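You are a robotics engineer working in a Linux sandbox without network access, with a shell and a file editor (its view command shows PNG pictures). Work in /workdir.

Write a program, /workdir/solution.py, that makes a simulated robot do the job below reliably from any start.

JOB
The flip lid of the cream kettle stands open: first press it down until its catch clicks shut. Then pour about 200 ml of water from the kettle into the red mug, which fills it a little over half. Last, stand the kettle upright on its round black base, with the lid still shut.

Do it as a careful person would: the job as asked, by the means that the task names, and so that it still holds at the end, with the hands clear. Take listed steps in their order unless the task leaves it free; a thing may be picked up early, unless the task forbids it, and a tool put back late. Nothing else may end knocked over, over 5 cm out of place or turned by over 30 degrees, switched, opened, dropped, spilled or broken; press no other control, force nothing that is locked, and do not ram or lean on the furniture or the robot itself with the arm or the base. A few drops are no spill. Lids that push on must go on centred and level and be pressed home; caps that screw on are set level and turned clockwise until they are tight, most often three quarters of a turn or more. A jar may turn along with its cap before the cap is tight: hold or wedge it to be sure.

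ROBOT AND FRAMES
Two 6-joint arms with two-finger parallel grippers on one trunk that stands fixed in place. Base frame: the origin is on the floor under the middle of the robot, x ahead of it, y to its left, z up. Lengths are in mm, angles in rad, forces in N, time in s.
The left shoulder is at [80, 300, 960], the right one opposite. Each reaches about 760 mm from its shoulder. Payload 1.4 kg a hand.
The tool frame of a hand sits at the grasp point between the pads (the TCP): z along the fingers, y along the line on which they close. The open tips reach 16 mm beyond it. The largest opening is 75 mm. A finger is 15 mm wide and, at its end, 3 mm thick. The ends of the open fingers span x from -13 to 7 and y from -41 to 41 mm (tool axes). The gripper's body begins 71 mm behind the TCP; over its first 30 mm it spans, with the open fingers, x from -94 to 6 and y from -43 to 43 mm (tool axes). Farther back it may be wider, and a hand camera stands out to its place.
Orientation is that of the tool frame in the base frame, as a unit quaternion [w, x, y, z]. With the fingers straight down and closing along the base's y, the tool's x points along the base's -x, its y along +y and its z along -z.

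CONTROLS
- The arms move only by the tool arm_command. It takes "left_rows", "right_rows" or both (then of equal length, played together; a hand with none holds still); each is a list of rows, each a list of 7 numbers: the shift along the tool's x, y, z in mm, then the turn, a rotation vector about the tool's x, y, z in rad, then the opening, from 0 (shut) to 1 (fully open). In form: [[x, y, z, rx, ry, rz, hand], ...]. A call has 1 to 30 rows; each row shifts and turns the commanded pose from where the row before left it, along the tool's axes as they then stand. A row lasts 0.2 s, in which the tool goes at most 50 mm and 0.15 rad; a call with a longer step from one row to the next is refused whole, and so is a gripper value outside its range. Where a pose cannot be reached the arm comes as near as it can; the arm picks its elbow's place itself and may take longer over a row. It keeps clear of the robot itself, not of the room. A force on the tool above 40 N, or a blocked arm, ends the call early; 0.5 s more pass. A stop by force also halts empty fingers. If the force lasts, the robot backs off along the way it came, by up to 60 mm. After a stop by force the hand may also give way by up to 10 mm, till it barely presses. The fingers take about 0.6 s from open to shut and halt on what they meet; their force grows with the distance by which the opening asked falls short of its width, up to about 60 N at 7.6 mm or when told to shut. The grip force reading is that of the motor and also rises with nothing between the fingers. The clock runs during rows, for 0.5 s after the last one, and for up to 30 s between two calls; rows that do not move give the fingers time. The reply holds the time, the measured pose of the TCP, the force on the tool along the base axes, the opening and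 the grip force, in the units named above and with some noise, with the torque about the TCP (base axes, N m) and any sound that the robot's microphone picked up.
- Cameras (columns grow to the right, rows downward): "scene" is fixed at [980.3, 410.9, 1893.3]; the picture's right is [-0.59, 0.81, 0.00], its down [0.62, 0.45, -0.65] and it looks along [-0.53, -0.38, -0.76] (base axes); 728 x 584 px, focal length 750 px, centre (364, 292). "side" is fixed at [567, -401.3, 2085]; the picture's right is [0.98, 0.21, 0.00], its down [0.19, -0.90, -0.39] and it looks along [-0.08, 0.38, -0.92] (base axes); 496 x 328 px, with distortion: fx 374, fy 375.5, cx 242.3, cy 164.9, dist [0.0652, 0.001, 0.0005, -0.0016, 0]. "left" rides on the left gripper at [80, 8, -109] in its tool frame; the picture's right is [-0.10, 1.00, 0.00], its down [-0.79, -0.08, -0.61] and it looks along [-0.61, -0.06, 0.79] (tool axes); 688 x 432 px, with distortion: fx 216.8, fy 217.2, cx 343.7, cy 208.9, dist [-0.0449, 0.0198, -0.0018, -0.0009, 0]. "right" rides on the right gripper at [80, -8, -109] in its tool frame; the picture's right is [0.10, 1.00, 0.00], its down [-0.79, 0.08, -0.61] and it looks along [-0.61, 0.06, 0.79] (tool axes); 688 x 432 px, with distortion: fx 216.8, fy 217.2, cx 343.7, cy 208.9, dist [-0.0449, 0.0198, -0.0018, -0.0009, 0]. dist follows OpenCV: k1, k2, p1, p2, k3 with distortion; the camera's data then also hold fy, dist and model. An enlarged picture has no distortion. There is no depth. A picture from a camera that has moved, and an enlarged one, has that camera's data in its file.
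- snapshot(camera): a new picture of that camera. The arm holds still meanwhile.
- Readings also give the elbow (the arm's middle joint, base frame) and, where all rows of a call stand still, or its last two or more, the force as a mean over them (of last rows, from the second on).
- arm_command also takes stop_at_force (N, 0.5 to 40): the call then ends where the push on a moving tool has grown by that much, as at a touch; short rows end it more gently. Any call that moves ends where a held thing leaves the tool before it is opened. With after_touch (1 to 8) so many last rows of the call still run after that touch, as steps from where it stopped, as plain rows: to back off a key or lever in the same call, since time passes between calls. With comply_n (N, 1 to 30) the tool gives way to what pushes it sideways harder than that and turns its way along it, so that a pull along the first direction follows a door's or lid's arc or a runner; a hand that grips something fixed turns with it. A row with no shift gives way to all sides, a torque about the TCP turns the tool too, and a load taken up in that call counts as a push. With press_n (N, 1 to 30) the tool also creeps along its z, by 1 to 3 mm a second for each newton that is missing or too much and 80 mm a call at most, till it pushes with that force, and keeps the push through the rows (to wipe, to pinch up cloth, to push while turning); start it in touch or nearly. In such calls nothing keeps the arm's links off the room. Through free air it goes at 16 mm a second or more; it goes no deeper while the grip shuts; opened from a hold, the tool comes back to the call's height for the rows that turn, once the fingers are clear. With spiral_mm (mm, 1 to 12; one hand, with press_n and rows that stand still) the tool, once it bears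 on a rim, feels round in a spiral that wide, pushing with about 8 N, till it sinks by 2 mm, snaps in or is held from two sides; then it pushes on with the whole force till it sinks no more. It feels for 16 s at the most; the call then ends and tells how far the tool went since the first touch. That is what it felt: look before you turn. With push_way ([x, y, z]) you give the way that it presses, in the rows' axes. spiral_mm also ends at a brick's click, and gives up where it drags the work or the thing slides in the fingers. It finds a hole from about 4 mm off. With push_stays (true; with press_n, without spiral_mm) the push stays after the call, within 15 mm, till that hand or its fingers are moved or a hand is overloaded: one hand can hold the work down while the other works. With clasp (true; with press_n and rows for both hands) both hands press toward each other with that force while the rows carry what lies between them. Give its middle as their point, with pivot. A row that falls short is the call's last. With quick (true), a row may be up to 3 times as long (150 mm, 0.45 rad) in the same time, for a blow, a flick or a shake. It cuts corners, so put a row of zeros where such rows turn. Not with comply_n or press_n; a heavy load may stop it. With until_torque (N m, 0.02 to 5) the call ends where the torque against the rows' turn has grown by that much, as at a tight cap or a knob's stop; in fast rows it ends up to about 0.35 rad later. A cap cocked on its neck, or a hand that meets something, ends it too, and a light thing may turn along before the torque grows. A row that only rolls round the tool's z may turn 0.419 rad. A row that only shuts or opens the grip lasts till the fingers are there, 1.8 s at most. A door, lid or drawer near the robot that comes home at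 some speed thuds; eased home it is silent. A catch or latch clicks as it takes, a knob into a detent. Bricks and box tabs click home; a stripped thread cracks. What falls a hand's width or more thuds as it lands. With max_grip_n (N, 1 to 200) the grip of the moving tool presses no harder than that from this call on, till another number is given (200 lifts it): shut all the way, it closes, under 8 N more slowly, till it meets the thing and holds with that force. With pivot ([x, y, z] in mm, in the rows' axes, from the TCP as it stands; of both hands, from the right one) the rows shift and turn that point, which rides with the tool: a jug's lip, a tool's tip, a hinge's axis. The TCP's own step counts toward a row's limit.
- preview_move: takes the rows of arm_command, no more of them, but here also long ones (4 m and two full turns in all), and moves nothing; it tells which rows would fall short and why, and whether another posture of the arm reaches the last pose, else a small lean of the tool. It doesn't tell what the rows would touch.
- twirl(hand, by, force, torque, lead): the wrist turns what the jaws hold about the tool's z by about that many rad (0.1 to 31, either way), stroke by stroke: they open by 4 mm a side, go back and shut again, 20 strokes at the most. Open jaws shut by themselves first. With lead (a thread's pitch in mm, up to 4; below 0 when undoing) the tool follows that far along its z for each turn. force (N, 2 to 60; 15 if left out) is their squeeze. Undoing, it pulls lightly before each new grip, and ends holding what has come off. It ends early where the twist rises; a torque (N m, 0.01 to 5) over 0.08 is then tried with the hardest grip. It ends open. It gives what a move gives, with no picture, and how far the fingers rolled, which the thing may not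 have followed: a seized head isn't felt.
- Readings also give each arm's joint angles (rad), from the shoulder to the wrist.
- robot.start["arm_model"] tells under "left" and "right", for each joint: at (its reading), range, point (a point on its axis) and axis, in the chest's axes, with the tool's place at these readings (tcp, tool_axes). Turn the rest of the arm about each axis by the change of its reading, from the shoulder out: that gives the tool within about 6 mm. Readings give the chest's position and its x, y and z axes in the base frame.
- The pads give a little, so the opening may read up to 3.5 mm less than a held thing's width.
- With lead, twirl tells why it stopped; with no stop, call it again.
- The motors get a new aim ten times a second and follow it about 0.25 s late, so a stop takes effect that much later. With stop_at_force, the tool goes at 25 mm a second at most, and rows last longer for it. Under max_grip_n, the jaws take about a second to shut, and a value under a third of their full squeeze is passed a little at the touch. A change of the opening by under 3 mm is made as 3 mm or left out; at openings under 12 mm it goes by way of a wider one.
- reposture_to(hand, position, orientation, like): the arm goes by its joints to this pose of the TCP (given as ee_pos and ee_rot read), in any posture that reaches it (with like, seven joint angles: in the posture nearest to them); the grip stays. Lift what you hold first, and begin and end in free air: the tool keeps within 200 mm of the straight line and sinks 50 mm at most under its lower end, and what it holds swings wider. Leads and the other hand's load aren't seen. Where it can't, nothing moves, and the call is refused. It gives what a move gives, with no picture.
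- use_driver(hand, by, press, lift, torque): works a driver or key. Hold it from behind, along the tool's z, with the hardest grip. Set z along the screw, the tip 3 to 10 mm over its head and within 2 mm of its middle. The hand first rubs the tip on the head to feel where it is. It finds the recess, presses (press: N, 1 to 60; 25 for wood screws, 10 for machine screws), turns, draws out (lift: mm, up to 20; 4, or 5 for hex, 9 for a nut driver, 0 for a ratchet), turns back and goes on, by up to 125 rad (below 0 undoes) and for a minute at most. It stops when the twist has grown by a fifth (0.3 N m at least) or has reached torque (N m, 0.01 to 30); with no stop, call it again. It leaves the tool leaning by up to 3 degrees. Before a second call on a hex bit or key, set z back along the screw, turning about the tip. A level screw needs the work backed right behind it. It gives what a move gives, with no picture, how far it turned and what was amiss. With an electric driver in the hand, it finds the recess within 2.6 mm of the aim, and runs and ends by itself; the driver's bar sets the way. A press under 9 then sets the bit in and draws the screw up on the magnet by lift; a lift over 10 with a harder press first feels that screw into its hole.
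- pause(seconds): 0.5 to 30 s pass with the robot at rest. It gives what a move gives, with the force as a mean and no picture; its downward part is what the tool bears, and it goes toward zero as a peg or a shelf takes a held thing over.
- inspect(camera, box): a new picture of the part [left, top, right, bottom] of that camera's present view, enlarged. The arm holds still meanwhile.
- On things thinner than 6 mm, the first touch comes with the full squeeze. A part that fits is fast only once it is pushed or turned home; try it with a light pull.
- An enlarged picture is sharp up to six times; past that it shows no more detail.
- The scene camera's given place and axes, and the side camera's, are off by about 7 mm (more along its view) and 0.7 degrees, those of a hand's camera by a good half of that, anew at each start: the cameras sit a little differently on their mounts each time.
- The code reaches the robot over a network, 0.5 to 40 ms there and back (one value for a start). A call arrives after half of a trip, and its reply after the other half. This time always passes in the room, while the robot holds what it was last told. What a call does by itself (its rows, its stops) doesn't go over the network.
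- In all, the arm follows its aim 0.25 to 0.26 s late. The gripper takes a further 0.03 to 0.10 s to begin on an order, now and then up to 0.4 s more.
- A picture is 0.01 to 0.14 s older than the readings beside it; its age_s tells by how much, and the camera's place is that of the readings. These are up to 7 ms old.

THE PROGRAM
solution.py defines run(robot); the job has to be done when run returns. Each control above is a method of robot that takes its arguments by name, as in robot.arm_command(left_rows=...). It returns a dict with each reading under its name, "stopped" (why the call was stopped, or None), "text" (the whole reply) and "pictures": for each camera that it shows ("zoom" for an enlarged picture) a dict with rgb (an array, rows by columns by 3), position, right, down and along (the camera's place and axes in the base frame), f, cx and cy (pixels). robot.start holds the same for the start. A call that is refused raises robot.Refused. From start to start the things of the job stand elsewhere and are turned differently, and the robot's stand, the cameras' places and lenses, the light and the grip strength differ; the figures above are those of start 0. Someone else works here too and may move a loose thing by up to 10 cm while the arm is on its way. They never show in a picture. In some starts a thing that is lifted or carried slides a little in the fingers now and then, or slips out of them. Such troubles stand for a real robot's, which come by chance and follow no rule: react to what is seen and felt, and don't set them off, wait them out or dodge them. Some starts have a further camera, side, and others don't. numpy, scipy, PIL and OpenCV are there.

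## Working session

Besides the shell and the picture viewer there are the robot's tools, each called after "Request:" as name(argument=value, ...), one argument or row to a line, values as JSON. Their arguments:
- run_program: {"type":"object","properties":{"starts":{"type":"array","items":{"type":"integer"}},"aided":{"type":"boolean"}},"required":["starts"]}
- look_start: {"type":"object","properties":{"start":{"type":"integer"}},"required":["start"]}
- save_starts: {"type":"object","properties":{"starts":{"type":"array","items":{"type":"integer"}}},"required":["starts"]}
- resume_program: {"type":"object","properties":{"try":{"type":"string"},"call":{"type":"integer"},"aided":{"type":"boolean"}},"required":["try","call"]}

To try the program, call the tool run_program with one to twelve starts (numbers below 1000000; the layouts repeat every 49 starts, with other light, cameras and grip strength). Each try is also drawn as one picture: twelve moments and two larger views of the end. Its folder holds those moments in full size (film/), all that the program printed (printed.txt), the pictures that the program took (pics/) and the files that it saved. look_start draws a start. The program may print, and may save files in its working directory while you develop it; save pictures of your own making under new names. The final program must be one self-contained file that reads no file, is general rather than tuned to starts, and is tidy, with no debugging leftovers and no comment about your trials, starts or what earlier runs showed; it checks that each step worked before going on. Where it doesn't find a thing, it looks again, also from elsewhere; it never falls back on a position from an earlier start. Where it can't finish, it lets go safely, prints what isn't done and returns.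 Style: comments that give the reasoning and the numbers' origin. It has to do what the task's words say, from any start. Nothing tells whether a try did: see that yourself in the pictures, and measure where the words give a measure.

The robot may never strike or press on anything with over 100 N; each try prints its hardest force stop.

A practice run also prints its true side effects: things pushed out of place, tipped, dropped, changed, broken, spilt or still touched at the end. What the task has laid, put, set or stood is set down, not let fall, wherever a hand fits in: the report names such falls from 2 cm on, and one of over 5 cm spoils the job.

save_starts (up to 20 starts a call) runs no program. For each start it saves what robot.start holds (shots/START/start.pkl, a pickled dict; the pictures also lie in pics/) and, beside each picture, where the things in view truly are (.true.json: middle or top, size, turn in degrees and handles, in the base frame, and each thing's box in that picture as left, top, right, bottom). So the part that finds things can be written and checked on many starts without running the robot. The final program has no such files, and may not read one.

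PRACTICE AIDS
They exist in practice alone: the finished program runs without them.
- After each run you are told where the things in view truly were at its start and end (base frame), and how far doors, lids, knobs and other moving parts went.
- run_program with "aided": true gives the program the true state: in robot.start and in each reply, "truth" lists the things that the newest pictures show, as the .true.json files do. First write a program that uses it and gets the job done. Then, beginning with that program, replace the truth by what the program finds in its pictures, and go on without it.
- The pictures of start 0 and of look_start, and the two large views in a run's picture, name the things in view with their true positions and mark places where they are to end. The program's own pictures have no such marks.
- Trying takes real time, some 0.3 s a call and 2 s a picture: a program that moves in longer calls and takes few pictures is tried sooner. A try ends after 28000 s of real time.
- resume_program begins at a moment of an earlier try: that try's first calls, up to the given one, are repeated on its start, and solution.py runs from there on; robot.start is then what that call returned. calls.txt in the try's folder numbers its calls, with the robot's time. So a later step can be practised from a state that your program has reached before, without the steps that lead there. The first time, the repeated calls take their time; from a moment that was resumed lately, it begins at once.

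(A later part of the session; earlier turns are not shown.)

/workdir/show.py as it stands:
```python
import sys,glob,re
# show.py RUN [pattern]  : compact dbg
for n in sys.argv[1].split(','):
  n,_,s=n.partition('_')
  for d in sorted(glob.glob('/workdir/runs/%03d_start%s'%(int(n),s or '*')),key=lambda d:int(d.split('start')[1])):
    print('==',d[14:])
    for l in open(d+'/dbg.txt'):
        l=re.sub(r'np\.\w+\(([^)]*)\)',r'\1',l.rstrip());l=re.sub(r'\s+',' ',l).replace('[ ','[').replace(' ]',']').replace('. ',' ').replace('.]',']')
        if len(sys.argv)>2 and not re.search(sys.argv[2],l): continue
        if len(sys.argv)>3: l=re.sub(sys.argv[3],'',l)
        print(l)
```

```bash
cd /workdir && cat src/f_world.py src/c_shapes.py
```

```text
# ---------------------------------------------------------------- what the robot believes

THINGS = ("kettle", "mug", "base")
FIXED = ("scene", "side")

# Standard deviations of what the robot doesn't know about itself. The cameras' follow from the
# robot's description (7 mm and 0.7 degrees in all, more along the view; a good half on a hand).
# Its 2 to 6 degrees at the fingers are split into a lasting offset and a play that changes with
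# the posture.
ERRORS = {**{camera: [4, 4, 9] + [0.5 * DEG] * 3 for camera in FIXED},
          **{hand: [2.2, 2.2, 5] + [0.3 * DEG] * 3 for hand in HUB},
          **{hand + " offset": np.array([1.4, 1.5, 1.5, 2.2, 2.4, 3]) * DEG for hand in HUB},
          **{hand + " play": np.array([0.2, 0.3, 0.3, 0.4, 0.4, 0.5]) * DEG for hand in HUB}}
DROOP = np.array([0, -1.3, 1.1, 0.3, 0, 0]) * DEG  # the mean of the joints' offsets
BLOCK = {name: slice(6 * i, 6 * i + 6) for i, name in enumerate((*ERRORS, *THINGS))}
CELLS = np.mgrid[240:901:10.0, -700:701:10.0, BENCH:BENCH + 1].T[0]  # the bench in 10 mm squares


class World:
    """A Kalman filter over the cameras' and the joints' errors and the poses of the things."""

    def __init__(self, start):
        self.x = np.zeros(6 * len(BLOCK))
        self.spread = np.zeros((len(self.x),) * 2)
        for name, deviations in ERRORS.items():
            self.loosen(name, deviations)
        self.at, self.joints, self.width = {}, {}, {}
        self.read(start)
        self.first = {camera: View(picture) for camera, picture in start["pictures"].items()}
        # A fixed camera's place is kept in the base frame, a hand camera's in its tool frame.
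        self.place = {camera: pose(view.axes.T, view.eye) for camera, view in self.first.items()}
        for hand in HUB:
            self.place[hand] = inverse(tool_at(hand, self.joints[hand])) @ self.place[hand]
            self.x[BLOCK[hand + " offset"]] = DROOP
        self.shapes = {"mug": mug_shape(), "base": base_shape()}
        self.set_lid(LID_OPEN)
        self.bare = np.zeros(CELLS.shape[:2])  # for each square: the looks for, less those against

    def set_lid(self, angle):
        self.lid, self.shapes["kettle"] = angle, kettle_shape(angle)

    def read(self, reply):
        for hand, sign in (("left", 1), ("right", -1)):
            a = reply[hand + "_joint angles"]
            q = np.array([-sign * a[0], a[1], a[3], a[4], sign * (a[5] - np.pi / 2), -sign * a[6]])
            # The play of one posture says less about another the farther they are apart.
            kept, play = np.exp(-norm(q - self.joints.get(hand, q)) / 1.5), BLOCK[hand + " play"]
            self.x[play] *= kept
            self.spread[play] *= kept
            self.spread[:, play] *= kept
            self.loosen(hand + " play", np.sqrt(1 - kept ** 2) * ERRORS[hand + " play"])
            self.joints[hand], self.width[hand] = q, reply[hand + "_grip_width"]

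    def loosen(self, name, deviations):
        self.spread[BLOCK[name], BLOCK[name]] += np.diag(np.square(deviations))

    def stand(self, name, at, doubt=25.0):
        """Take it that a thing stands about there: upright, unless it is perched on the base."""
        apart = np.inf
        if name == "kettle" and "base" in self.at:
            apart = norm((at - self.at["base"])[:2, 3])
        self.at[name] = standing(*at[:2, 3], yaw_of(at), BENCH + SEAT * (apart < 150))
        self.spread[BLOCK[name]] = self.spread[:, BLOCK[name]] = 0
        rise, turning = 8 if 8 < apart < 150 else 1, doubt * (name != "base")
        self.loosen(name, [doubt, doubt, rise, *np.array([rise, rise, turning]) * 0.3 * DEG])

    def supposing(self, joints=(), **poses):
        """A copy of the world, with some arms and things elsewhere."""
        other = copy(self)
        other.at, other.joints = dict(self.at, **poses), dict(self.joints, **dict(joints))
        return other

    def offset(self, hand, x=None):
        """True joint angles less the read ones."""
        x = self.x if x is None else x
        return x[BLOCK[hand + " offset"]] + x[BLOCK[hand + " play"]]

    def tool(self, hand, x=None):
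        return tool_at(hand, self.joints[hand] + self.offset(hand, x))

    def balls(self, hand):
        return arm_balls(hand, self.joints[hand] + self.offset(hand), self.width[hand] / 75)

    def camera(self, name, x):
        """Where a camera truly is."""
        error = x[BLOCK[name]]
        place = self.place[name] @ pose(turn(error[3:]), error[:3])
        return self.tool(name, x) @ place if name in HUB else place

    def given(self, camera):
        """Where the robot says that a camera is."""
        mount = tool_at(camera, self.joints[camera]) if camera in HUB else np.eye(4)
        return mount @ self.place[camera]

    def onto(self, camera, x=None):
        """The pose that takes a true place to where it appears in this camera's pictures."""
        return self.given(camera) @ inverse(self.camera(camera, self.x if x is None else x))

    def slopes(self, posed):
        """How a pose that is a function of the state changes with each part of it."""
        now, slopes = posed(self.x), np.zeros((6, len(self.x)))
        for i in np.flatnonzero(np.diag(self.spread)):
            x = self.x.copy()
            x[i] += 1e-4
            slopes[:, i] = step_between(now, posed(x)) / 1e-4
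        return slopes

    def ride(self, hand, grip, doubt=1.2):
        """The held kettle has gone along with the hand's camera, and shares its errors."""
        self.at["kettle"] = self.tool(hand) @ inverse(grip)
        seen = inverse(self.camera(hand, self.x)) @ self.at["kettle"]
        rows = np.eye(len(self.x))
        rows[BLOCK["kettle"]] = self.slopes(lambda x: self.camera(hand, x) @ seen)
        self.spread = rows @ self.spread @ rows.T
        self.loosen("kettle", np.repeat([doubt, doubt * 0.5 * DEG], 3))

    def unhidden(self, eye, points, name, margin=2):
        """Which points of a thing neither an arm nor another thing hides from the eye."""
        back = unit(eye - points)
        free = np.ones(len(points), bool)
        for hand in HUB:
            centres, radii = self.balls(hand)
            if norm(centres[CAMERA] - eye) < 40:  # its own camera: only the gripper is in front
                centres, radii = centres[:CAMERA - 2], radii[:CAMERA - 2]
            to = centres - points[:, None]
            along = np.clip((to * back[:, None]).sum(2), 0, norm(eye - points)[:, None])
            free &= (norm(to - along[..., None] * back[:, None]) > radii + margin).all(1)
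        reach = np.minimum(np.arange(5, 520, 12.0), norm(eye - points)[:, None])
        rays = points[:, None] + reach[..., None] * back[:, None]
        for other in {"kettle", "mug"} & set(self.at) - {name}:
            free &= self.gap(other, rays).min(1) > margin
        return free

    def visible(self, camera, view, name):
        back = inverse(self.onto(camera))
        return lambda points: self.unhidden(apply(back, view.eye), apply(back, points), name)

    def gap(self, name, points):
        local = apply(inverse(self.at[name]), points)
        if name == "kettle":
            return kettle_gap(local, self.lid)
        return mug_gap(local) if name == "mug" else can_gap(local, 90, 25)

    def match(self, view, shape, appears, visible):
        """Fit a shape whose apparent pose is a function of the state.

        Gives what fit() tells of the outline, the surprise (chi squared) and the new state."""
        expected, slopes = appears(self.x), self.slopes(appears)
        # What no number of edge points averages out: 0.6 mm, 0.3 degrees, and along the view the
        # depth that a third of a pixel on the shape's size would feign.
        ahead, size = expected[:3, 3] - view.eye, np.ptp(shape[0], axis=(0, 1)).mean() / 2
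        deep = ahead * np.hypot(0.3, view.grain(expected[:3, 3]) / 3) / size
        spread = slopes @ self.spread @ slopes.T + np.diag(np.repeat([0.6, 0.3 * DEG], 3) ** 2)
        spread[:3, :3] += np.outer(deep, deep)
        at, after, shown, quality = fit(view, shape, expected, spread, visible)
        step, gain = step_between(expected, at), self.spread @ slopes.T @ np.linalg.inv(spread)
        state = self.x + gain @ step, self.spread - gain @ (spread - after) @ gain.T
        return shown, quality, step @ np.linalg.solve(spread, step), state

    def match_thing(self, camera, view, name):
        return self.match(view, self.shapes[name],
                          lambda x: self.onto(camera, x) @ nudged(self.at[name], x[BLOCK[name]]),
                          self.visible(camera, view, name))

    def adopt(self, state):
        self.x, self.spread = state[0], (state[1] + state[1].T) / 2
        for name in self.at:
            self.at[name] = nudged(self.at[name], self.x[BLOCK[name]])
            self.x[BLOCK[name]] = 0

    def see_fingers(self, hand, view):
        """The open fingers show how the camera sits on the hand."""
        back = inverse(tool_at(hand, self.joints[hand]))
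        _, quality, surprise, state = self.match(
            view, fingers_shape(self.width[hand]),
            lambda x: self.onto(hand, x) @ self.tool(hand, x),
            lambda points: (apply(back, points)[:, [0, 2]] > -40).all(1))
        if quality > 0.55 and surprise < 20:
            self.adopt(state)

    def see(self, camera, view, name):
        """Whether a thing is where it is believed to be; None if this picture can't tell."""
        shown, quality, surprise, state = self.match_thing(camera, view, name)
        self.last = shown.sum(), quality, surprise  #D
        if shown.sum() < 45:  # under 180 mm of outline
            return None
        if quality < 0.5 or surprise > 30:
            return False
        self.adopt(state)
        return True

    def best_guess(self, views, name, guesses, suppose, will_do=np.inf):
        """Fit a thing from each guess that suppose() takes up, in one picture after the other.

        False if none of them fits. A quality that will do ends the search."""
        before = best = self.at, self.x, self.spread
        most = 0
        for guess in guesses:
            self.at, self.x, self.spread = map(copy, before)
            suppose(guess)
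            shown, hits = np.zeros(0, bool), 0
            for camera, view in views.items():
                more, quality, _, state = self.match_thing(camera, view, name)
                shown, hits = np.r_[shown, more], hits + quality * more.sum()
                if quality > 0.4:
                    self.adopt(state)
            quality = hits / max(shown.sum(), 1)
            merit, enough = quality ** 2 * shown.mean(), shown.mean() > 0.35 or shown.sum() > 100
            if enough and quality > 0.58 and merit > most:
                most, best = merit, (self.at, self.x, self.spread)
                if quality > will_do:
                    break
        self.at, self.x, self.spread = best
        return most > 0

    def refit(self, camera, view, name):
        """Fit a standing thing afresh, in case it was nudged or an earlier fit misled about it
        or about the arm that carries the camera."""
        def doubt(at):
            self.stand(name, at, 12)
            if camera in HUB:
                self.loosen(camera + " offset", ERRORS[camera + " offset"] / 2)

        return self.best_guess({camera: view}, name, [self.at[name]], doubt)

    def search(self, camera, view, name, everywhere):
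        """Look for a standing thing round its last place, or all over the bench."""
        middles = list(product((425, 715), (-435, -145, 145, 435)))
        if name in self.at and not everywhere:
            middles = [self.at[name][:2, 3]]
        guesses = search_bench(view, self.shapes[name], self.visible(camera, view, name),
                               self.onto(camera), middles)
        return self.best_guess({camera: view}, name, guesses, lambda at: self.stand(name, at))

    def search_hand(self, views, hold, grip):
        """Look for a kettle that has slid in the fingers. It goes down its bar and outward along
        the finger's sloping back, and swings in under the hand."""
        (hand, side), outward = hold, unit(grip[:3, 2] * [1, 1, 0])
        grips = [pose(turn(side * swing * DEG * np.array([1, 0, 1])),
                      BAR + slide * (UP - 0.45 * outward)) @ shift(*-BAR) @ grip
                 for swing in (6, 15, -3, 26, 37) for slide in (8, 24, 40, -8)]
        return self.best_guess(views, "kettle", grips, lambda g: self.ride(hand, g, 6), 0.72)

    def lid_stands(self, camera, view):
        """Whether the picture has edges where the open lid would stand out above the kettle."""
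        at = self.onto(camera) @ self.at["kettle"]
        points, normals, signs = outline_at(view, kettle_shape(LID_OPEN), at, 4)
        high = apply(inverse(at), points)[:, 2] > 225  # above the shut lid's knob
        high &= self.visible(camera, view, "kettle")(points)
        offset, clear = nearest_edges(view, points, normals, signs, 6, 1.2)
        hits = ((clear > 0.6) & (np.abs(offset) < 2))[high & ~np.isnan(clear)]
        self.last = len(hits), hits.sum()  #D
        return hits.sum() > max(0.45 * len(hits), 15)

    def see_bench(self, camera, view):
        """Note which squares have the colour that the bench has round the things."""
        colours = view.sample(apply(self.onto(camera), CELLS))
        steep = unit(view.eye - CELLS)[..., 2] > 0.4
        index = np.flatnonzero(steep & ~np.isnan(colours[..., 0]))
        cells, colours = CELLS.reshape(-1, 3)[index], colours.reshape(-1, 3)[index]
        apart = np.min([self.gap(name, cells) for name in self.at], 0)
        shown = self.unhidden(view.eye, cells, None, 15) & (apart > 15)
        if (shown & (apart < 100)).sum() > 150:
            change = colours - np.median(colours[shown & (apart < 100)], 0)
            odd = (change > [0.5, 0.12, 0.17]) | (change < [-0.8, -0.12, -0.17])  # shadows pass
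            self.bare.flat[index] += shown * np.where(odd.any(1), -1, 1)
        self.bare[self.gap("kettle", CELLS) < 15] = 9

    def litter_near(self, points, radius):
        """How many squares round each point are taken; twenty unseen ones count as one."""
        disc = cv2.getStructuringElement(cv2.MORPH_ELLIPSE, (2 * round(radius / 10) + 1,) * 2)
        counts = cv2.filter2D((self.bare < 0) + (self.bare == 0) / 20, -1, disc.astype(float))
        i = np.round((np.nan_to_num(points[..., :2]) - CELLS[0, 0, :2]) / 10).astype(int)
        i = i.clip(0, np.array(counts.shape[::-1]) - 1)
        return counts[i[..., 1], i[..., 0]]


# ---------------------------------------------------------------- the things' shapes
# Each shape is a list of four-cornered faces with a paint each; the sizes are the things' own,
# measured along their outlines. Origins are at the middle of the foot, and x points to the handle.

SCENERY, BLACK, STEEL, CREAM, RED, WHITE = range(6)
BRIGHTNESS = np.array([2, 0, 1, 3, 0, 3])  # only the order counts

LID_OPEN = 82 * DEG
HINGE = np.array([61.5, 0, 199])
KNOB = np.array([-14.5, 0, 222])
LIP = np.array([-78.0, 0, 196])
BAR = np.array([125.0, 0, 100])  # where the handle's upright bar is held
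MUG_HEIGHT, MUG_BORE, MUG_FLOOR = 95.0, 35.5, 10.5
SEAT = 16.0  # the floor of the base's dish above the bench


def skin(rings, paints):
    """Faces between successive rings of points."""
    a, b = np.asarray(rings[:-1]), np.asarray(rings[1:])
    faces = np.stack([a, np.roll(a, -1, 1), np.roll(b, -1, 1), b], 2)
    return faces.reshape(-1, 4, 3), np.repeat(np.broadcast_to(paints, len(a)), a.shape[1])


def lathe(profile, angles=np.arange(48) * 7.5 * DEG):
    return np.array([np.c_[r * np.cos(angles), r * np.sin(angles), z + 0 * angles]
                     for r, z in profile])


def tube(path, thick, wide, paint):
    """A handle: an oval section along a path in the x-z plane, with its corners rounded."""
    path = np.asarray(path, float)
    for _ in range(2):
        cuts = np.stack([3 * path[:-1] + path[1:], path[:-1] + 3 * path[1:]], 1) / 4
        path = np.vstack([path[:1], cuts.reshape(-1, 2), path[-1:]])
    c, s = np.cos(np.arange(12) * 30 * DEG), np.sin(np.arange(12) * 30 * DEG)
    return skin([np.c_[x + thick * dz * c, wide * s, z - thick * dx * c]
                 for (x, z), (dx, dz) in zip(path, unit(np.gradient(path, axis=0)))], paint)


def joined(*parts):
    return tuple(np.concatenate(column) for column in zip(*parts))


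def lid_pose(angle):
    return pose(ry(angle), HINGE) @ shift(*-HINGE)


def kettle_shape(lid):
    heights = [28, 36.6, 60, 80, 100, 115, 130, 146, 165, 175, 185, 193.4]
    radii = np.interp(heights, [28, 75, 125, 175, 193.4], [78, 74, 67.9, 62.6, 59.2])
    profile = [(0, 0), (74, 0), (75, 17.3), (78.4, 17.8), *zip(radii, heights),
               (55, 195), (52, 196), (58, 170), (62, 130), (67, 90), (72, 50), (0, 50)]
    # The faces are spaced so that four of them make up the dark level gauge.
    angles = np.interp(np.arange(72), [0, 36, 50, 54, 72], [0, 180, 247.7, 267.3, 360])
    rings = lathe(profile, angles * DEG)
    spout = np.exp(-((angles - 180) / 17.5) ** 2) * np.clip((rings[..., 2] - 158) / 38, 0, 1) ** 1.5
    rings += 18 * spout[..., None] * unit(rings * [1, 1, 0])
    faces, paints = skin(rings, [BLACK] * 2 + [CREAM] * 13 + [STEEL] * 7)
    paints.reshape(-1, 72)[5:11, 50:54] = BLACK
    handle = tube([(74, 37), (124, 50.7), (125.8, 88), (122.8, 151), (113, 183), (60, 179)],
                  10.6, 10.6, BLACK)
    cover = lathe([(0, 193.3), (53, 193.3), (53, 198.3), (57.5, 198.3), (57.5, 201), (40, 201.5),
                   (20, 202), (0, 202)])
    cover[..., 0] = np.maximum(cover[..., 0] - 1, -42.5)  # it is cut straight at the spout
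    knob = lathe([(5, 201), (5, 218.4), (9.7, 218.4), (11.7, 221), (11.7, 223), (8.7, 226),
                  (0, 226)], np.arange(16) * 22.5 * DEG) + KNOB * [1, 1, 0]
    switch = np.array([[(x, w, 25.5), (x, -w, 25.5), (x, -w, 21.2), (x, w, 21.2)]
                       for x, w in ((77, 5), (102, 5), (102, 12.3), (125, 12.3), (125, 0))])
    return joined((faces, paints), handle, skin(switch @ rz(-60 * DEG).T, BLACK),
                  *(skin(apply(lid_pose(lid), part), BLACK) for part in (cover, knob)))


def mug_shape():
    body = lathe([(0, 0), (33.5, 0), (36.5, 4), (39, 16), (39, 40), (39, 65), (38.8, 93.5),
                  (38, 95), (MUG_BORE, 94), (MUG_BORE, 65), (MUG_BORE, 35), (MUG_BORE, MUG_FLOOR),
                  (0, MUG_FLOOR)])
    handle = tube([(39, 25), (57, 29), (71, 47), (71, 70.7), (57, 84.7), (39, 82.7)], 4.4, 7.4, RED)
    return joined(skin(body, [RED] * 6 + [WHITE] * 6), handle)


def base_shape():
    return skin(lathe([(89.5, 0), (89.5, 20), (86.5, 25), (79, 22), (78, SEAT), (40, SEAT),
                       (0, SEAT)]), BLACK)


def fingers_shape(width):
    """The two fingers in the tool frame, from their sections: z, least x, least y, greatest y."""
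    sections = [(-60, -93, 2.4, 26.9), (-42, -64, 2.4, 23.3), (-28, -46, 2.4, 17.3),
                (-16, -33, 1.3, 12.1), (-6, -23, 0.5, 9), (2, -16, 0.5, 7.3), (10, -10, 0.7, 6),
                (16, -5, 0.9, 3.4)]
    return joined(*(skin([[(x, side * (width / 2 + y), z)
                           for x, y in ((x0, y0), (4, y0), (4, y1), (x0, y1))[::side]]
                          for z, x0, y0, y1 in sections], BLACK) for side in (1, -1)))
```

```bash
cd /workdir; cat dev/dbg.py dev/res.py dev/x.py dev/head.py; cat brief.sh
```

```text
import json,pickle,time as _time
exec(open('/workdir/dev/truthlib.py').read())
class _Wrap:
    def __init__(s,r): s.r=r;s.start=r.start;s.Refused=r.Refused;dbg.truth={};s.note(r.start)
    def note(s,o):
        if 'clock' in o: dbg.clock=o['clock']
        if 'truth' in o:
            try: dbg.truth.update(true_things(o));dbg.raw=o['truth']
            except Exception as e: pass
        if 'heard' in o.get('text',''): dbg('heard:',o['text'].split('heard')[-1][:60].replace('\n',' '))
        return o
    def __getattr__(s,n):
        def f(**k):
            if n in('snapshot','inspect'): dbg.keep(n,k)
            dbg.calls+=1;return s.note(getattr(s.r,n)(**k))
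        return f
class _Dbg:
    clock=0;calls=0;truth={};LOG=[];quiet=False;f=None
    job=None;npic=0
    def wrap(s,r): s.LOG=[];s.f=open('dbg.txt','w');s.sf=open('states.pkl','wb');s.calls=s.npic=0;s.job=None;return _Wrap(r)
    def keep(s,n,k):
        j=s.job
        pickle.dump(dict(calls=s.calls,pic=s.npic,kind=n,camera=k['camera'],clock=s.clock,truth=dict(s.truth),world={a:b for a,b in vars(j.world).items() if a not in('shapes','first')},arms={a:b for a,b in vars(j.arms).items() if a not in('robot','world')},job={a:b for a,b in vars(j).items() if a not in('robot','world','arms','hull')}),s.sf);s.sf.flush();s.npic+=1
    def __call__(s,*a): print('%d %.0fs'%(s.calls,s.clock),*a,file=s.f,flush=True)
    def see(s,c,n,found,w):
        if found is False and n in w.at: s('  miss',c,n,np.array(w.last).round(2))
    def state(s,tag,job,goal=None):
        w=job.world;K=w.at['kettle'];o=kdesc(K)
        if 'kettle' in s.truth:
            o+=' err %s'%pdiff(s.truth['kettle'],K)
            if tag.startswith('pour') and 'mug' in s.truth: o+=' lip %s'%(apply(s.truth['kettle'],LIP)-s.truth['mug'][:3,3]-[0,0,95]).round()
        if goal is not None: o+=' off %s'%pdiff(goal,K)
        if job.hold: o+=' grip %s'%pdiff(on_handle(job.hold[1]),job.grip)
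        s(tag,o)
        s.LOG.append(dict(tag=tag,calls=s.calls,at=dict(w.at),truth=dict(s.truth),q=dict(w.joints),cmd=dict(job.arms.command),x=w.x.copy(),hold=job.hold,grip=job.grip,goal=goal,place=w.place));pickle.dump(s.LOG,open('log.pkl','wb'))
    def load(s,tag,job,goal):
        h=job.hold[0];w=job.world;q=w.joints[h];K=w.tool(h)@inverse(job.grip)
        s('   dq',((q-job.arms.command[h])/DEG).round(1),'model',(sag(h,q,(K@MASS_CENTRE)[:3],FULL_WEIGHT-job.water/100)/DEG).round(1),'q',(q/DEG).round())
    def zoom(s,job,cam):
        v=job.snapshot(cam) if cam in HUB else View(job.robot.start['pictures'][cam]);P=apply(job.world.onto(cam)@job.world.at['mug'],[0,0,80]);u=v.project(P);r=60/v.grain(P)
        job.robot.inspect(camera=cam,box=[int(x) for x in np.r_[np.clip(u-r,0,v.size-9),np.clip(u+r,9,v.size)]])
dbg=_Dbg()

import copy as _copy
def resumed(robot,run,calls):
    import glob
    n,_,s=run.partition('_');d=glob.glob('/workdir/runs/%03d_start%s'%(int(n),s or '*'))[0];f=open(d+'/states.pkl','rb')
    while True:
        s=pickle.load(f)
        if s['calls']==calls: break
    robot=dbg.wrap(robot);dbg.calls=calls;dbg.truth=s['truth']
    robot.start=pickle.load(open('/workdir/shots/%s/start.pkl'%d.split('start')[1],'rb'))
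    j=Job(robot);vars(j.world).update(s['world']);j.world.set_lid(j.world.lid);vars(j.arms).update(s['arms']);vars(j).update(s['job']);dbg.job=j
    return j
def finish_from(j, steps):
    for _ in range(8):
        try:
            while steps:
                steps[0]()
                steps.pop(0)
            return print("Done")
        except (Setback, j.robot.Refused) as reason:
            print("Trouble", reason); dbg("SETBACK", reason)
        try:
            j.recover()
        except (Setback, j.robot.Refused) as reason:
            print("Trouble clear", reason); dbg("SETBACK clear", reason)
def run(robot):
    j=resumed(robot,'40_76',89)
    j.world.read(robot.pause(seconds=0.5))
    first=[lambda:j.follow(10)]
    finish_from(j,[lambda:first and first.pop()(),j.pour,j.put_on_base,j.finish])
import json,glob,sys,time,pickle,os
for _f in sorted(glob.glob('/workdir/src/[a-z]_*.py')): exec(open(_f).read())
sys.path.insert(0,'/workdir');from mont import mont
exec(open('/workdir/dev/truthlib.py').read())
def load(f):
    p=json.load(open(f[:-4]+'.json'));p['rgb']=cv2.imread(f)[...,::-1].copy();return p
def start(s): return pickle.load(open(f'/workdir/shots/{s}/start.pkl','rb'))
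def start_truth(s):
    from dev.layouts import layouts
    global _L
    if '_L' not in globals(): _L=layouts()
    return {k:standing(*v) for k,v in _L[s].items()}
def draw(pic,r,scale=1):
    view=View(pic);im=cv2.resize(pic['rgb'][...,::-1].copy(),None,fx=scale,fy=scale)
    for u,o,w in zip(view.project(r['P'])*scale,r['off'],r['w']):
        if np.abs(u).max()<5000: cv2.circle(im,tuple(int(v) for v in u),1,(0,255,0) if o<1 else (255,0,255),-1)
    return im
ALL=lambda P:np.ones(P.shape[:-1],bool)

class _D:
    truth={}
    def __call__(s,*a): print(*a)
    def __getattr__(s,n): return lambda *a,**k:None
dbg=_D()
def rundir(n): n,_,s=str(n).partition('_');return sorted(glob.glob('/workdir/runs/%03d_start%s'%(int(n),s or '*')))[0]
def states(n):
    d=rundir(n);f=open(d+'/states.pkl','rb');out=[]
    while True:
        try: out.append(pickle.load(f))
        except EOFError: break
    pics=[p for p in sorted(glob.glob(d+'/pics/*.png')) if not os.path.basename(p).startswith('000_')]
    for s,p in zip(out,pics[len(pics)-len(out):]): s['file']=p
    return out
from copy import deepcopy
def revive(s):
    j=Job.__new__(Job);w=World.__new__(World);a=Arms.__new__(Arms)
    vars(w).update(deepcopy(s['world']));w.shapes={'mug':mug_shape(),'base':base_shape()};w.set_lid(w.lid);w.first={c:View(load(os.path.dirname(s['file'])+'/000_%s.png'%c)) for c in w.place}
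    vars(a).update(deepcopy(s['arms']));a.world=w;a.robot=None
    vars(j).update(deepcopy(s['job']));j.world=w;j.arms=a;j.robot=None;j.hull=kettle_shape(0)[0].mean(1)[::9];j.fixed=[c for c in FIXED if c in w.place]
    return j
#!/bin/bash
# brief.sh RUN : one line a start
python /workdir/show.py $1 'MISLED|doubt|SETBACK|slid|refit|sunk|STOP|miss|searched|take|grasp|poured|seat|vantage|no mug|go .*short|end' ' \[\d+ -?\d+ \d+\] yaw.*' | cut -c1-130 | sed "s/('right', /R/g; s/('left', /L/g; s/ None//; s/-36.16/x/; s/now //; s/grasp w/w/" | paste -sd'|' | sed 's/|==/\n==/g; s/[0-9]* [0-9]*s //g'
```

```bash
cd /workdir && tail -60 runs/043_start101/dbg.txt | cut -c1-220; echo; cat runs/043_start99/dbg.txt | cut -c1-220 | head -50; cat dev/slides.py; cat src/b_arm.py
```

```text
512 1244s searched scene kettle False 
513 1244s   miss side kettle [311.     0.11   0.31]
513 1244s refit False
513 1244s searched side kettle False 
515 1263s   miss scene kettle [367.     0.08   0.83]
515 1263s refit False
515 1263s searched scene kettle False 
516 1263s   miss side kettle [311.     0.11   0.17]
516 1263s refit False
516 1263s searched side kettle False 
518 1277s   miss left kettle [434.     0.21   7.88]
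518 1277s refit False
518 1277s searched left kettle False 
521 1288s   miss scene kettle [369.     0.08   0.71]
521 1288s refit False
521 1288s searched scene kettle False 
522 1288s   miss side kettle [309.     0.12   0.27]
522 1288s refit False
522 1288s searched side kettle False 
524 1302s   miss right kettle [348.     0.18   4.32]
524 1302s refit False
524 1302s searched right kettle False 
527 1312s   miss scene kettle [365.     0.09   0.95]
527 1312s refit False
527 1312s searched scene kettle False 
528 1312s   miss side kettle [308.     0.1    0.23]
528 1312s refit False
528 1312s searched side kettle False 
530 1326s   miss left kettle [433.     0.24   1.55]
530 1326s refit False
530 1326s searched left kettle False 
533 1336s   miss scene kettle [363.     0.1    0.73]
533 1336s refit False
533 1336s searched scene kettle False 
534 1336s   miss side kettle [311.     0.13   0.03]
534 1336s refit False
534 1336s searched side kettle False 
536 1349s   miss right kettle [388.     0.23   3.62]
536 1349s refit False
536 1349s searched right kettle False 
539 1361s   miss scene kettle [372.     0.09   1.02]
539 1361s refit False
539 1361s searched scene kettle False 
540 1361s   miss side kettle [310.     0.09   0.13]
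540 1361s refit False
540 1361s searched side kettle False 
542 1375s   miss left kettle [365.     0.23   2.41]
542 1375s refit False
542 1375s searched left kettle False 
545 1387s   miss scene kettle [363.     0.09   0.65]
545 1387s refit False
545 1387s searched scene kettle False 
546 1387s   miss side kettle [309.     0.1    0.12]
546 1387s refit False
546 1387s searched side kettle False 
548 1401s   miss right kettle [361.     0.24  12.89]
548 1401s refit False
548 1401s searched right kettle False 
549 1411s still missing ['kettle'] {'kettle'}
549 1411s SETBACK can't see the kettle

4 20s found [ 554. -109.  929.] yaw 164.2 tilt -0.0 side 0.0
4 20s lid plan 137 right True [ 0.75  0.63 -0.21] [ 0.64 -0.77 -0.  ]
8 29s approach ['base', 'kettle'] [ 556. -106.  929.] yaw 164.0 tilt 0.0 side -0.2
11 35s heard: : click
14 38s swept click=True [ 556. -106.  930.] yaw 164.0 tilt -0.0 side 0.0
15 38s lid edges 30 1
17 38s take ('right', 1) now -36.16 ('right', 5, 70)
21 47s approach ['kettle'] [ 556. -106.  930.] yaw 163.9 tilt -0.2 side -0.0
28 53s pinch w 21.8 [ 556. -106.  930.] yaw 163.9 tilt -0.2 side -0.0
34 62s spun [ 555. -106.  930.] yaw -130.0 tilt -0.2 side -0.1
35 62s take ('right', 1) now 0.49 False
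39 70s approach ['kettle', 'mug'] [ 556. -108.  930.] yaw -129.8 tilt -0.2 side -0.2
53 80s grasp w 20.9 slid -5 [ 556. -109.  930.] yaw -129.8 tilt -0.2 side -0.2 grip [-0.7  2.9 -2.6 -0.2 -0.6  0.3]
54 80s   miss scene mug [109.   0.   0.]
54 80s refit False
54 80s searched scene mug True [ 515. -337.]
54 80s pour 0.125 214.0
56 90s    dq [-0.1  3.3  2.4  7.9  3.   4.3] model [0.  2.8 3.3 8.6 2.  0.1] q [  3. -10. 100.  12. -69. -55.]
60 92s doubt False [False, False]
60 92s searched right kettle True
60 92s slid 66 [ 312. -498. 1056.] yaw -172.4 tilt 61.8 side 7.3 grip [ -0.2 -27.9  51.   19.8   2.   18.6]
60 92s SETBACK the kettle has slid in the fingers
61 96s set down 40 [0.81] [0.8]
62 102s STOP right stopped in row 26 (right hand): the held thing left the tool; the commanded pose is now the measured one stopped in row 26 (right hand): the held thing left the tool; the commanded pose is now the meas
63 103s    dq [0.1 0.1 0.  0.  0.  0. ] model [ 0.   4.4  4.6 21.2 -4.5 -9.9] q [ 44.  -5. 139. -80. -54. -12.]
63 103s SETBACK clear the kettle has slipped out of the fingers
64 103s   miss scene kettle [351.     0.11   4.83]
64 103s   miss scene mug [112.     0.01   0.04]
64 103s refit True
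65 103s   miss side kettle [212.     0.21  15.86]
65 103s pour 0.041 208.0
65 103s SETBACK there is no way to carry the kettle
69 108s   miss scene kettle [337.     0.17   9.57]
69 108s refit False
69 108s searched scene kettle True [471. -72.]
71 114s let go [471. -73. 930.] yaw -135.4 tilt -0.2 side -0.2
72 115s go right spread 0.3 short 0 [[18.0, 88.0], [232.0, 105.0]]
75 120s take ('right', 1) now -3.14 ('left', -90, 30)
79 126s approach ['kettle'] [471. -72. 930.] yaw -135.6 tilt -0.2 side -0.2
85 131s pinch w 22.0 [471. -72. 930.] yaw -135.6 tilt -0.2 side -0.2
91 138s spun [464. -74. 930.] yaw -111.5 tilt -0.1 side -0.1
92 138s take ('right', 1) now 1.00 False
97 146s approach ['kettle'] [464. -74. 930.] yaw -111.4 tilt -0.2 side -0.2
112 156s grasp w 20.5 slid -5 [464. -74. 930.] yaw -111.5 tilt -0.1 side -0.1 grip [-1.1  6.6 -0.7 -0.2 -0.5  0.6]
113 156s pour 0.122 208.0
115 164s    dq [0.1 3.7 1.8 9.6 2.3 1.9] model [0.  2.7 3.1 7.4 2.4 1. ] q [ -3. -10.  99.  16. -70. -56.]
119 165s carried [ 316. -478. 1080.] yaw -153.0 tilt 65.5 side -0.6 off [ 2.5  1.3 -4.4  0.3  0.7 -1. ] grip [-1.4  7.7  0.7  0.2 -0.8  1.1]
119 165s pour 0.129 -152.0
130 171s pour 68.0 [0 0] [ 316. -480. 1063.] yaw -152.4 tilt 67.7 side -0.2 grip [-2.2  8.2  1.9  0.6 -1.   1.5]
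139 176s pour 70.0 [0 0] [ 314. -478. 1065.] yaw -151.5 tilt 69.5 side -0.2 grip [-2.   8.8  1.8  0.5 -1.   1.6]
exec(open('dev/head.py').read())
from multiprocessing import Pool
import re
def events():
    out=[]
    for f in sorted(glob.glob('runs/*/dbg.txt')):
        d=os.path.dirname(f);n='%d_%s'%(int(d[5:8]),d.split('start')[1])
        if int(d[5:8])<26: continue
        calls=[int(l.split()[0]) for l in open(f) if re.search('searched (right|left) kettle',l)]
        if not calls: continue
        S=states(n)
        for c in calls:
            i=[i for i,s in enumerate(S) if s['calls']==c-1]
            if not i or not S[i[0]]['job']['hold']: continue
            i=i[0];ss=[S[i]]+[s for s in S[i+1:i+3] if s['camera'] in FIXED and s['calls']<=c+1 and s['kind']=='snapshot']
            out.append((n,c,ss))
    return out
def thorough(e):
    n,c,ss=e;j=revive(ss[0]);w=j.world;hand=j.hold[0];V=[(s['camera'],View(load(s['file']))) for s in ss];V=V[1:]+V[:1]
    at,x,sp=dict(w.at),w.x.copy(),w.spread.copy();best=None;grip=j.grip
    outward = unit(grip[:3, 2] * [1, 1, 0])
    for slide in (0,16,32,48):
      for swing in (0,-15,15,30):
        w.at,w.x,w.spread=dict(at),x.copy(),sp.copy()
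        w.ride(hand,pose(rz(swing * DEG), BAR + slide * (UP - 0.45 * outward)) @ shift(*-BAR) @ grip,6)
        q=[]
        for cam,v in V:
            shown,quality,sur,state=w.match_thing(cam,v,'kettle');q.append(quality)
            if quality>0.4: w.adopt(state)
        if best is None or sum(q)>best[0]: best=sum(q),np.round(q,2),inverse(w.at['kettle'])@w.tool(hand),w.at['kettle']
    return n,c,j.hold,j.aloft,pdiff(on_handle(j.hold[1]),j.grip),best[1],pdiff(on_handle(j.hold[1]),best[2]),best[3],w.width[hand]
if __name__=='__main__':
    E=events();R=[]
    with Pool(2) as p:
        for r in p.imap(thorough,E): print(*r[:7],r[8],flush=True);R.append(r)
    pickle.dump((E,R),open('dev/slides.pkl','wb'))

# ---------------------------------------------------------------- the arms
# Link lengths and ranges are those of the robot's arm_model. The joints are, in order:
# swing, shoulder, elbow, wrist pitch, wrist yaw, roll.

HUB = {"left": np.array([60.0, 300, 960]), "right": np.array([60.0, -300, 960])}
OTHER = {"left": "right", "right": "left"}
LOW = np.array([-2.0, -1.536, 0.3, -1.536, -1.536, -2.059])  # the elbow is straight at 0.24
HIGH = np.array([2.0, 2.059, 3.054, 1.536, 1.536, 2.059])
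STIFFNESS = np.array([80.0, 80, 80, 10, 10, 10])  # N m per rad: a load bends each joint by this
UP = np.array([0.0, 0, 1])


def chain(hand, q):
    """Tool poses, joint points and joint axes for any array of joint vectors."""
    q = np.moveaxis(np.asarray(q, float), -1, 0)[..., None]
    out = np.cos(q[0]) * [1, 0, 0] + np.sin(q[0]) * [0, 1, 0]
    side = np.cos(q[0]) * [0, 1, 0] - np.sin(q[0]) * [1, 0, 0]

    def pitched(angle):
        return out * np.cos(angle) - UP * np.sin(angle), out * np.sin(angle) + UP * np.cos(angle)

    shoulder = HUB[hand] + 20 * out
    elbow = shoulder + 264 * pitched(q[1])[1]
    ahead, above = pitched(q[1] + q[2] - np.pi / 2)
    wrist = elbow + 245 * ahead + 60 * above
    ahead, above = pitched(q[1] + q[2] + q[3] - np.pi / 2)
    cross = wrist + 73.9 * ahead
    z = ahead * np.cos(q[4]) + side * np.sin(q[4])
    level = side * np.cos(q[4]) - ahead * np.sin(q[4])
    y = level * np.cos(q[5]) + above * np.sin(q[5])
    x = level * np.sin(q[5]) - above * np.cos(q[5])
    tool = np.zeros(x.shape[:-1] + (4, 4))
    tool[..., :3, :] = np.stack([x, y, z, cross + 43.7 * x + 166.5 * z], -1)
    tool[..., 3, 3] = 1
    points = np.stack([HUB[hand] + 0 * out, shoulder, elbow, wrist, cross, cross], -2)
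    return tool, points, np.stack([UP + 0 * out, side, side, side, above, z], -2)


def tool_at(hand, q):
    return chain(hand, q)[0]


def joints_for(hand, tool):
    """Joint vectors for any array of tool poses, with NaN where the arm is too short."""
    x, y, z, tcp = np.moveaxis(np.asarray(tool)[..., :3, :], -1, 0)
    cross = tcp - 43.7 * x - 166.5 * z - HUB[hand]
    swing = np.arctan2(cross[..., 1], cross[..., 0])
    out = unit(cross * [1, 1, 0])
    pitch = np.arctan2(-z[..., 2], (z * out).sum(-1))
    yaw = np.arcsin(np.clip((z * np.cross(UP, out)).sum(-1), -1, 1))
    above = out * np.sin(pitch)[..., None] + UP * np.cos(pitch)[..., None]
    roll = np.arctan2((y * above).sum(-1), -(x * above).sum(-1))
    far = norm(cross[..., :2]) - 20 - 73.9 * np.cos(pitch)
    high = cross[..., 2] + 73.9 * np.sin(pitch)
    upper, fore = 264, np.hypot(245, 60)
    cosine = (far ** 2 + high ** 2 - upper ** 2 - fore ** 2) / (2 * upper * fore)
    bend = np.arccos(np.where(np.abs(cosine) <= 1, cosine, np.nan))
    shoulder = np.arctan2(far, high) - np.arctan2(fore * np.sin(bend), upper + fore * cosine)
    elbow = bend + np.arctan2(60, 245)
    return np.stack([swing, shoulder, elbow, pitch - shoulder - elbow + np.pi / 2, yaw, roll], -1)


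def slack(q):
    """How far (rad) the tightest joint is from its limit; negative where out of reach.

    A nearly straight elbow has little length left to give: 120 mm of that count as 1 rad."""
    spare = 516 * (1 - np.cos((q[..., 2] - 0.24) / 2)) / 120
    return np.nan_to_num(np.minimum(np.minimum(q - LOW, HIGH - q).min(-1), spare), nan=-9)


def sag(hand, q, point, weight):
    """The angles by which a weight (N) that hangs at a point bends the joints."""
    _, points, axes = chain(hand, q)
    levers = (np.asarray(point)[..., None, :] - points) / 1000
    return (axes * np.cross(levers, -weight * UP)).sum(-1) / STIFFNESS


def aim(heading, pitch, roll=0.0):
    """Tool axes with the fingers along a heading, pitched down; unrolled, the camera is below."""
    return rz(heading) @ ry(pitch) @ rx(roll) @ np.array([[0, 0, 1.0], [0, 1, 0], [-1, 0, 0]])


def camera_mount(hand):
    """The hand camera's right, down and view axes and its place, in the tool frame."""
    s = 1 if hand == "left" else -1
    along = unit(np.array([-0.61, -0.061 * s, 0.79]))
    right = unit(np.array([-0.1 * s, 1, 0]))
    return pose(np.column_stack([right, np.cross(along, right), along]), (80, 8 * s, -109))


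def in_picture(points):
    """For points in a hand camera's frame: whether they lie in the half that the fingers leave."""
    x, y, z = np.moveaxis(points, -1, 0)
    return (np.abs(x) < 1.4 * z) & (y > -0.85 * z) & (y < np.abs(x) - 0.25 * z)


# Balls (x, y, z, radius; tool frame) that cover one shut finger, and the rest of the hand.
FINGER = np.array([[0, 2, 8, 10], [-10, 5, -14, 17], [-12, 10, -45, 22], [-45, 10, -45, 20],
                   [-76, 12, -62, 20]], float)
PALM = np.array([[-20, 22, -86, 28], [-20, -22, -86, 28], [-68, 22, -86, 28], [-68, -22, -86, 28],
                 [-44, 0, -125, 33], [-44, 0, -166, 42], [15, 0, -114, 14], [48, 0, -114, 14],
                 [87, 0, -110, 18]], float)
FINGERS, CAMERA = slice(0, 2 * len(FINGER)), 2 * len(FINGER) + len(PALM) - 1


def arm_balls(hand, q, opening):
    """Centres and radii of the balls round the fingers, the hand and the links."""
    tool, points, axes = chain(hand, q)
    finger = FINGER + [0, 37.5 * opening, 0, 0]
    own = np.vstack([finger, finger * [1, -1, 1, 1], PALM])
    centres = own[:, :3] @ np.swapaxes(tool[..., :3, :3], -1, -2) + tool[..., None, :3, 3]
    shoulder, elbow, wrist, cross = (points[..., [i], :] for i in (1, 2, 3, 4))
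    motor = cross + 50 * axes[..., [4], :]  # that of the wrist's yaw stands out by 85 mm
    t = np.linspace(0, 1, 6)[:, None]
    links = [motor, wrist + t * (elbow - wrist), elbow + t[1:] * (shoulder - elbow)]
    return np.concatenate([centres] + links, -2), np.r_[own[:, 3], np.full(12, 48.0)]
```

```bash
cd /workdir && for r in 030 031 032 033 034 035 036 037 040 043; do for d in runs/${r}_start*; do [ -f $d/dbg.txt ] && grep -H -E "SETBACK|slid [0-9]+ \[|STOP" $d/dbg.txt | grep -v "grasp w" | cut -c1-230; done; done; cat dev/truthlib.py
```

```text
runs/030_start18/dbg.txt:72 88s STOP right stopped in row 11 (right hand): the held thing left the tool; the commanded pose is now the measured one stopped in row 11 (right hand): the held thing left the tool; the commanded pose i
runs/030_start18/dbg.txt:76 89s SETBACK the kettle has left the hand
runs/030_start8/dbg.txt:72 99s SETBACK the kettle has left the hand
runs/035_start36/dbg.txt:86 103s slid 41 [ 314. -411. 1065.] yaw -139.0 tilt 63.1 side 3.1 grip [ -1.6 -11.3  34.5  10.3  -0.7   8.7]
runs/035_start36/dbg.txt:86 103s SETBACK the kettle has slid in the fingers
runs/035_start36/dbg.txt:127 145s STOP right stopped in row 10 (right hand): the held thing left the tool; the commanded pose is now the measured one stopped in row 10 (right hand): the held thing left the tool; the commanded pose
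runs/035_start36/dbg.txt:128 146s SETBACK the kettle has slipped out of the fingers
runs/035_start37/dbg.txt:162 175s SETBACK can't get hold of the kettle's handle
runs/035_start37/dbg.txt:175 176s SETBACK can't get hold of the kettle's handle
runs/035_start37/dbg.txt:188 186s SETBACK can't get hold of the kettle's handle
runs/035_start37/dbg.txt:201 195s SETBACK can't get hold of the kettle's handle
runs/035_start37/dbg.txt:214 203s SETBACK can't get hold of the kettle's handle
runs/035_start37/dbg.txt:227 212s SETBACK can't get hold of the kettle's handle
runs/035_start37/dbg.txt:240 221s SETBACK can't get hold of the kettle's handle
runs/035_start37/dbg.txt:253 230s SETBACK can't get hold of the kettle's handle
runs/036_start50/dbg.txt:57 81s SETBACK no camera can see into the mug
runs/037_start65/dbg.txt:78 100s SETBACK the kettle has turned in the fingers
runs/037_start69/dbg.txt:245 224s SETBACK the kettle doesn't stand in the dish of its base
runs/040_start72/dbg.txt:59 78s STOP right stopped in row 13 (right hand): the held thing left the tool; the commanded pose is now the measured one stopped in row 13 (right hand): the held thing left the tool; the commanded pose i
runs/040_start72/dbg.txt:60 79s SETBACK the kettle has slipped out of the fingers
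runs/040_start72/dbg.txt:449 405s SETBACK can't get hold of the kettle's handle
runs/040_start76/dbg.txt:92 125s SETBACK the kettle has slid in the fingers
runs/043_start101/dbg.txt:243 204s STOP left stopped in row 30 (left hand): the arm was blocked; the commanded pose is now the measured one stopped in row 30 (left hand): the arm was blocked; the commanded pose is now the measured
runs/043_start101/dbg.txt:248 206s SETBACK the arm stopped with the kettle
runs/043_start101/dbg.txt:297 401s SETBACK can't see the kettle
runs/043_start101/dbg.txt:339 571s SETBACK can't see the kettle
runs/043_start101/dbg.txt:381 738s SETBACK can't see the kettle
runs/043_start101/dbg.txt:423 909s SETBACK can't see the kettle
runs/043_start101/dbg.txt:465 1075s SETBACK can't see the kettle
runs/043_start101/dbg.txt:507 1243s SETBACK can't see the kettle
runs/043_start101/dbg.txt:549 1411s SETBACK can't see the kettle
runs/043_start99/dbg.txt:60 92s slid 66 [ 312. -498. 1056.] yaw -172.4 tilt 61.8 side 7.3 grip [ -0.2 -27.9  51.   19.8   2.   18.6]
runs/043_start99/dbg.txt:60 92s SETBACK the kettle has slid in the fingers
runs/043_start99/dbg.txt:62 102s STOP right stopped in row 26 (right hand): the held thing left the tool; the commanded pose is now the measured one stopped in row 26 (right hand): the held thing left the tool; the commanded pose 
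runs/043_start99/dbg.txt:63 103s SETBACK clear the kettle has slipped out of the fingers
runs/043_start99/dbg.txt:65 103s SETBACK there is no way to carry the kettle
np.set_printoptions(precision=2,suppress=True,linewidth=200)
def true_things(o):
    th={t['name']:t for t in (o['truth'] if isinstance(o,dict) else o)};out={}
    k=th.get('kettle');l=th.get('kettle lid')
    if k:
        A=[[31.5,0,98],[125.5,0,113]];B=[k['centre'],k['handles'][0]]
        if l: A+=[[61.5,0,199],[31.5,0,98]];B+=[l['pivot'],k['centre']]
        A=np.array(A,float);B=np.array(B,float);a=A-A.mean(0);b=B-B.mean(0)
        if l: a=np.vstack([a,[0,100,0]]);b=np.vstack([b,100*np.array(l['axis'])])
        else: a=np.vstack([a,[0,0,100]]);b=np.vstack([b,[0,0,100]])
        R=Rotation.align_vectors(b,a)[0].as_matrix();out['kettle']=pose(R,B.mean(0)-R@A.mean(0))
    for n,key,d in(('mug','mug',19),('kettle base','base',0)):
        if n in th:
            t=th[n];y=t['yaw']*DEG;out[key]=standing(t['centre'][0]-d*np.cos(y),t['centre'][1]-d*np.sin(y),y)
    return out
def kdesc(K):
    R=K[:3,:3];yaw=yaw_of(K);M=rz(-yaw)@R
    return '%s yaw %.1f tilt %.1f side %.1f'%(K[:3,3].round(0),yaw/DEG,np.arctan2(-M[0,2],M[0,0])/DEG,np.arcsin(R[2,1])/DEG)
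def pdiff(A,B): return np.r_[B[:3,3]-A[:3,3],turn_of(B[:3,:3]@A[:3,:3].T)/DEG].round(1)
class MiniBot:
    def __init__(s,robot):
        s.r=robot;s.o=robot.start;s.q={h:joints_for(h,s.read(h)) for h in HUB};s.g={h:1. for h in HUB}
    def read(s,h):
        w,x,y,z=s.o[h+'_ee_rot'];return pose(Rotation.from_quat([x,y,z,w]).as_matrix(),s.o[h+'_ee_pos'])
    def go(s,h,qs,g=None):
        if g is not None:s.g[h]=g
        rows=[]
        for q in qs:
            for n in range(1,200):
                T=tool_at(h,np.linspace(s.q[h],q,n+1));d=[inverse(a)@b for a,b in zip(T,T[1:])];R=[np.r_[x[:3,3],turn_of(x[:3,:3]),s.g[h]] for x in d]
                if max(norm(r[:3]) for r in R)<45 and max(norm(r[3:6]) for r in R)<.14:break
            rows+=[r.tolist() for r in R];s.q[h]=q
        for i in range(0,len(rows),30):
            s.o=s.r.arm_command(**{h+'_rows':rows[i:i+30]})
            if s.o['stopped'] or 'reach' in s.o['text']: print('!!',s.o['text'][-200:])
```

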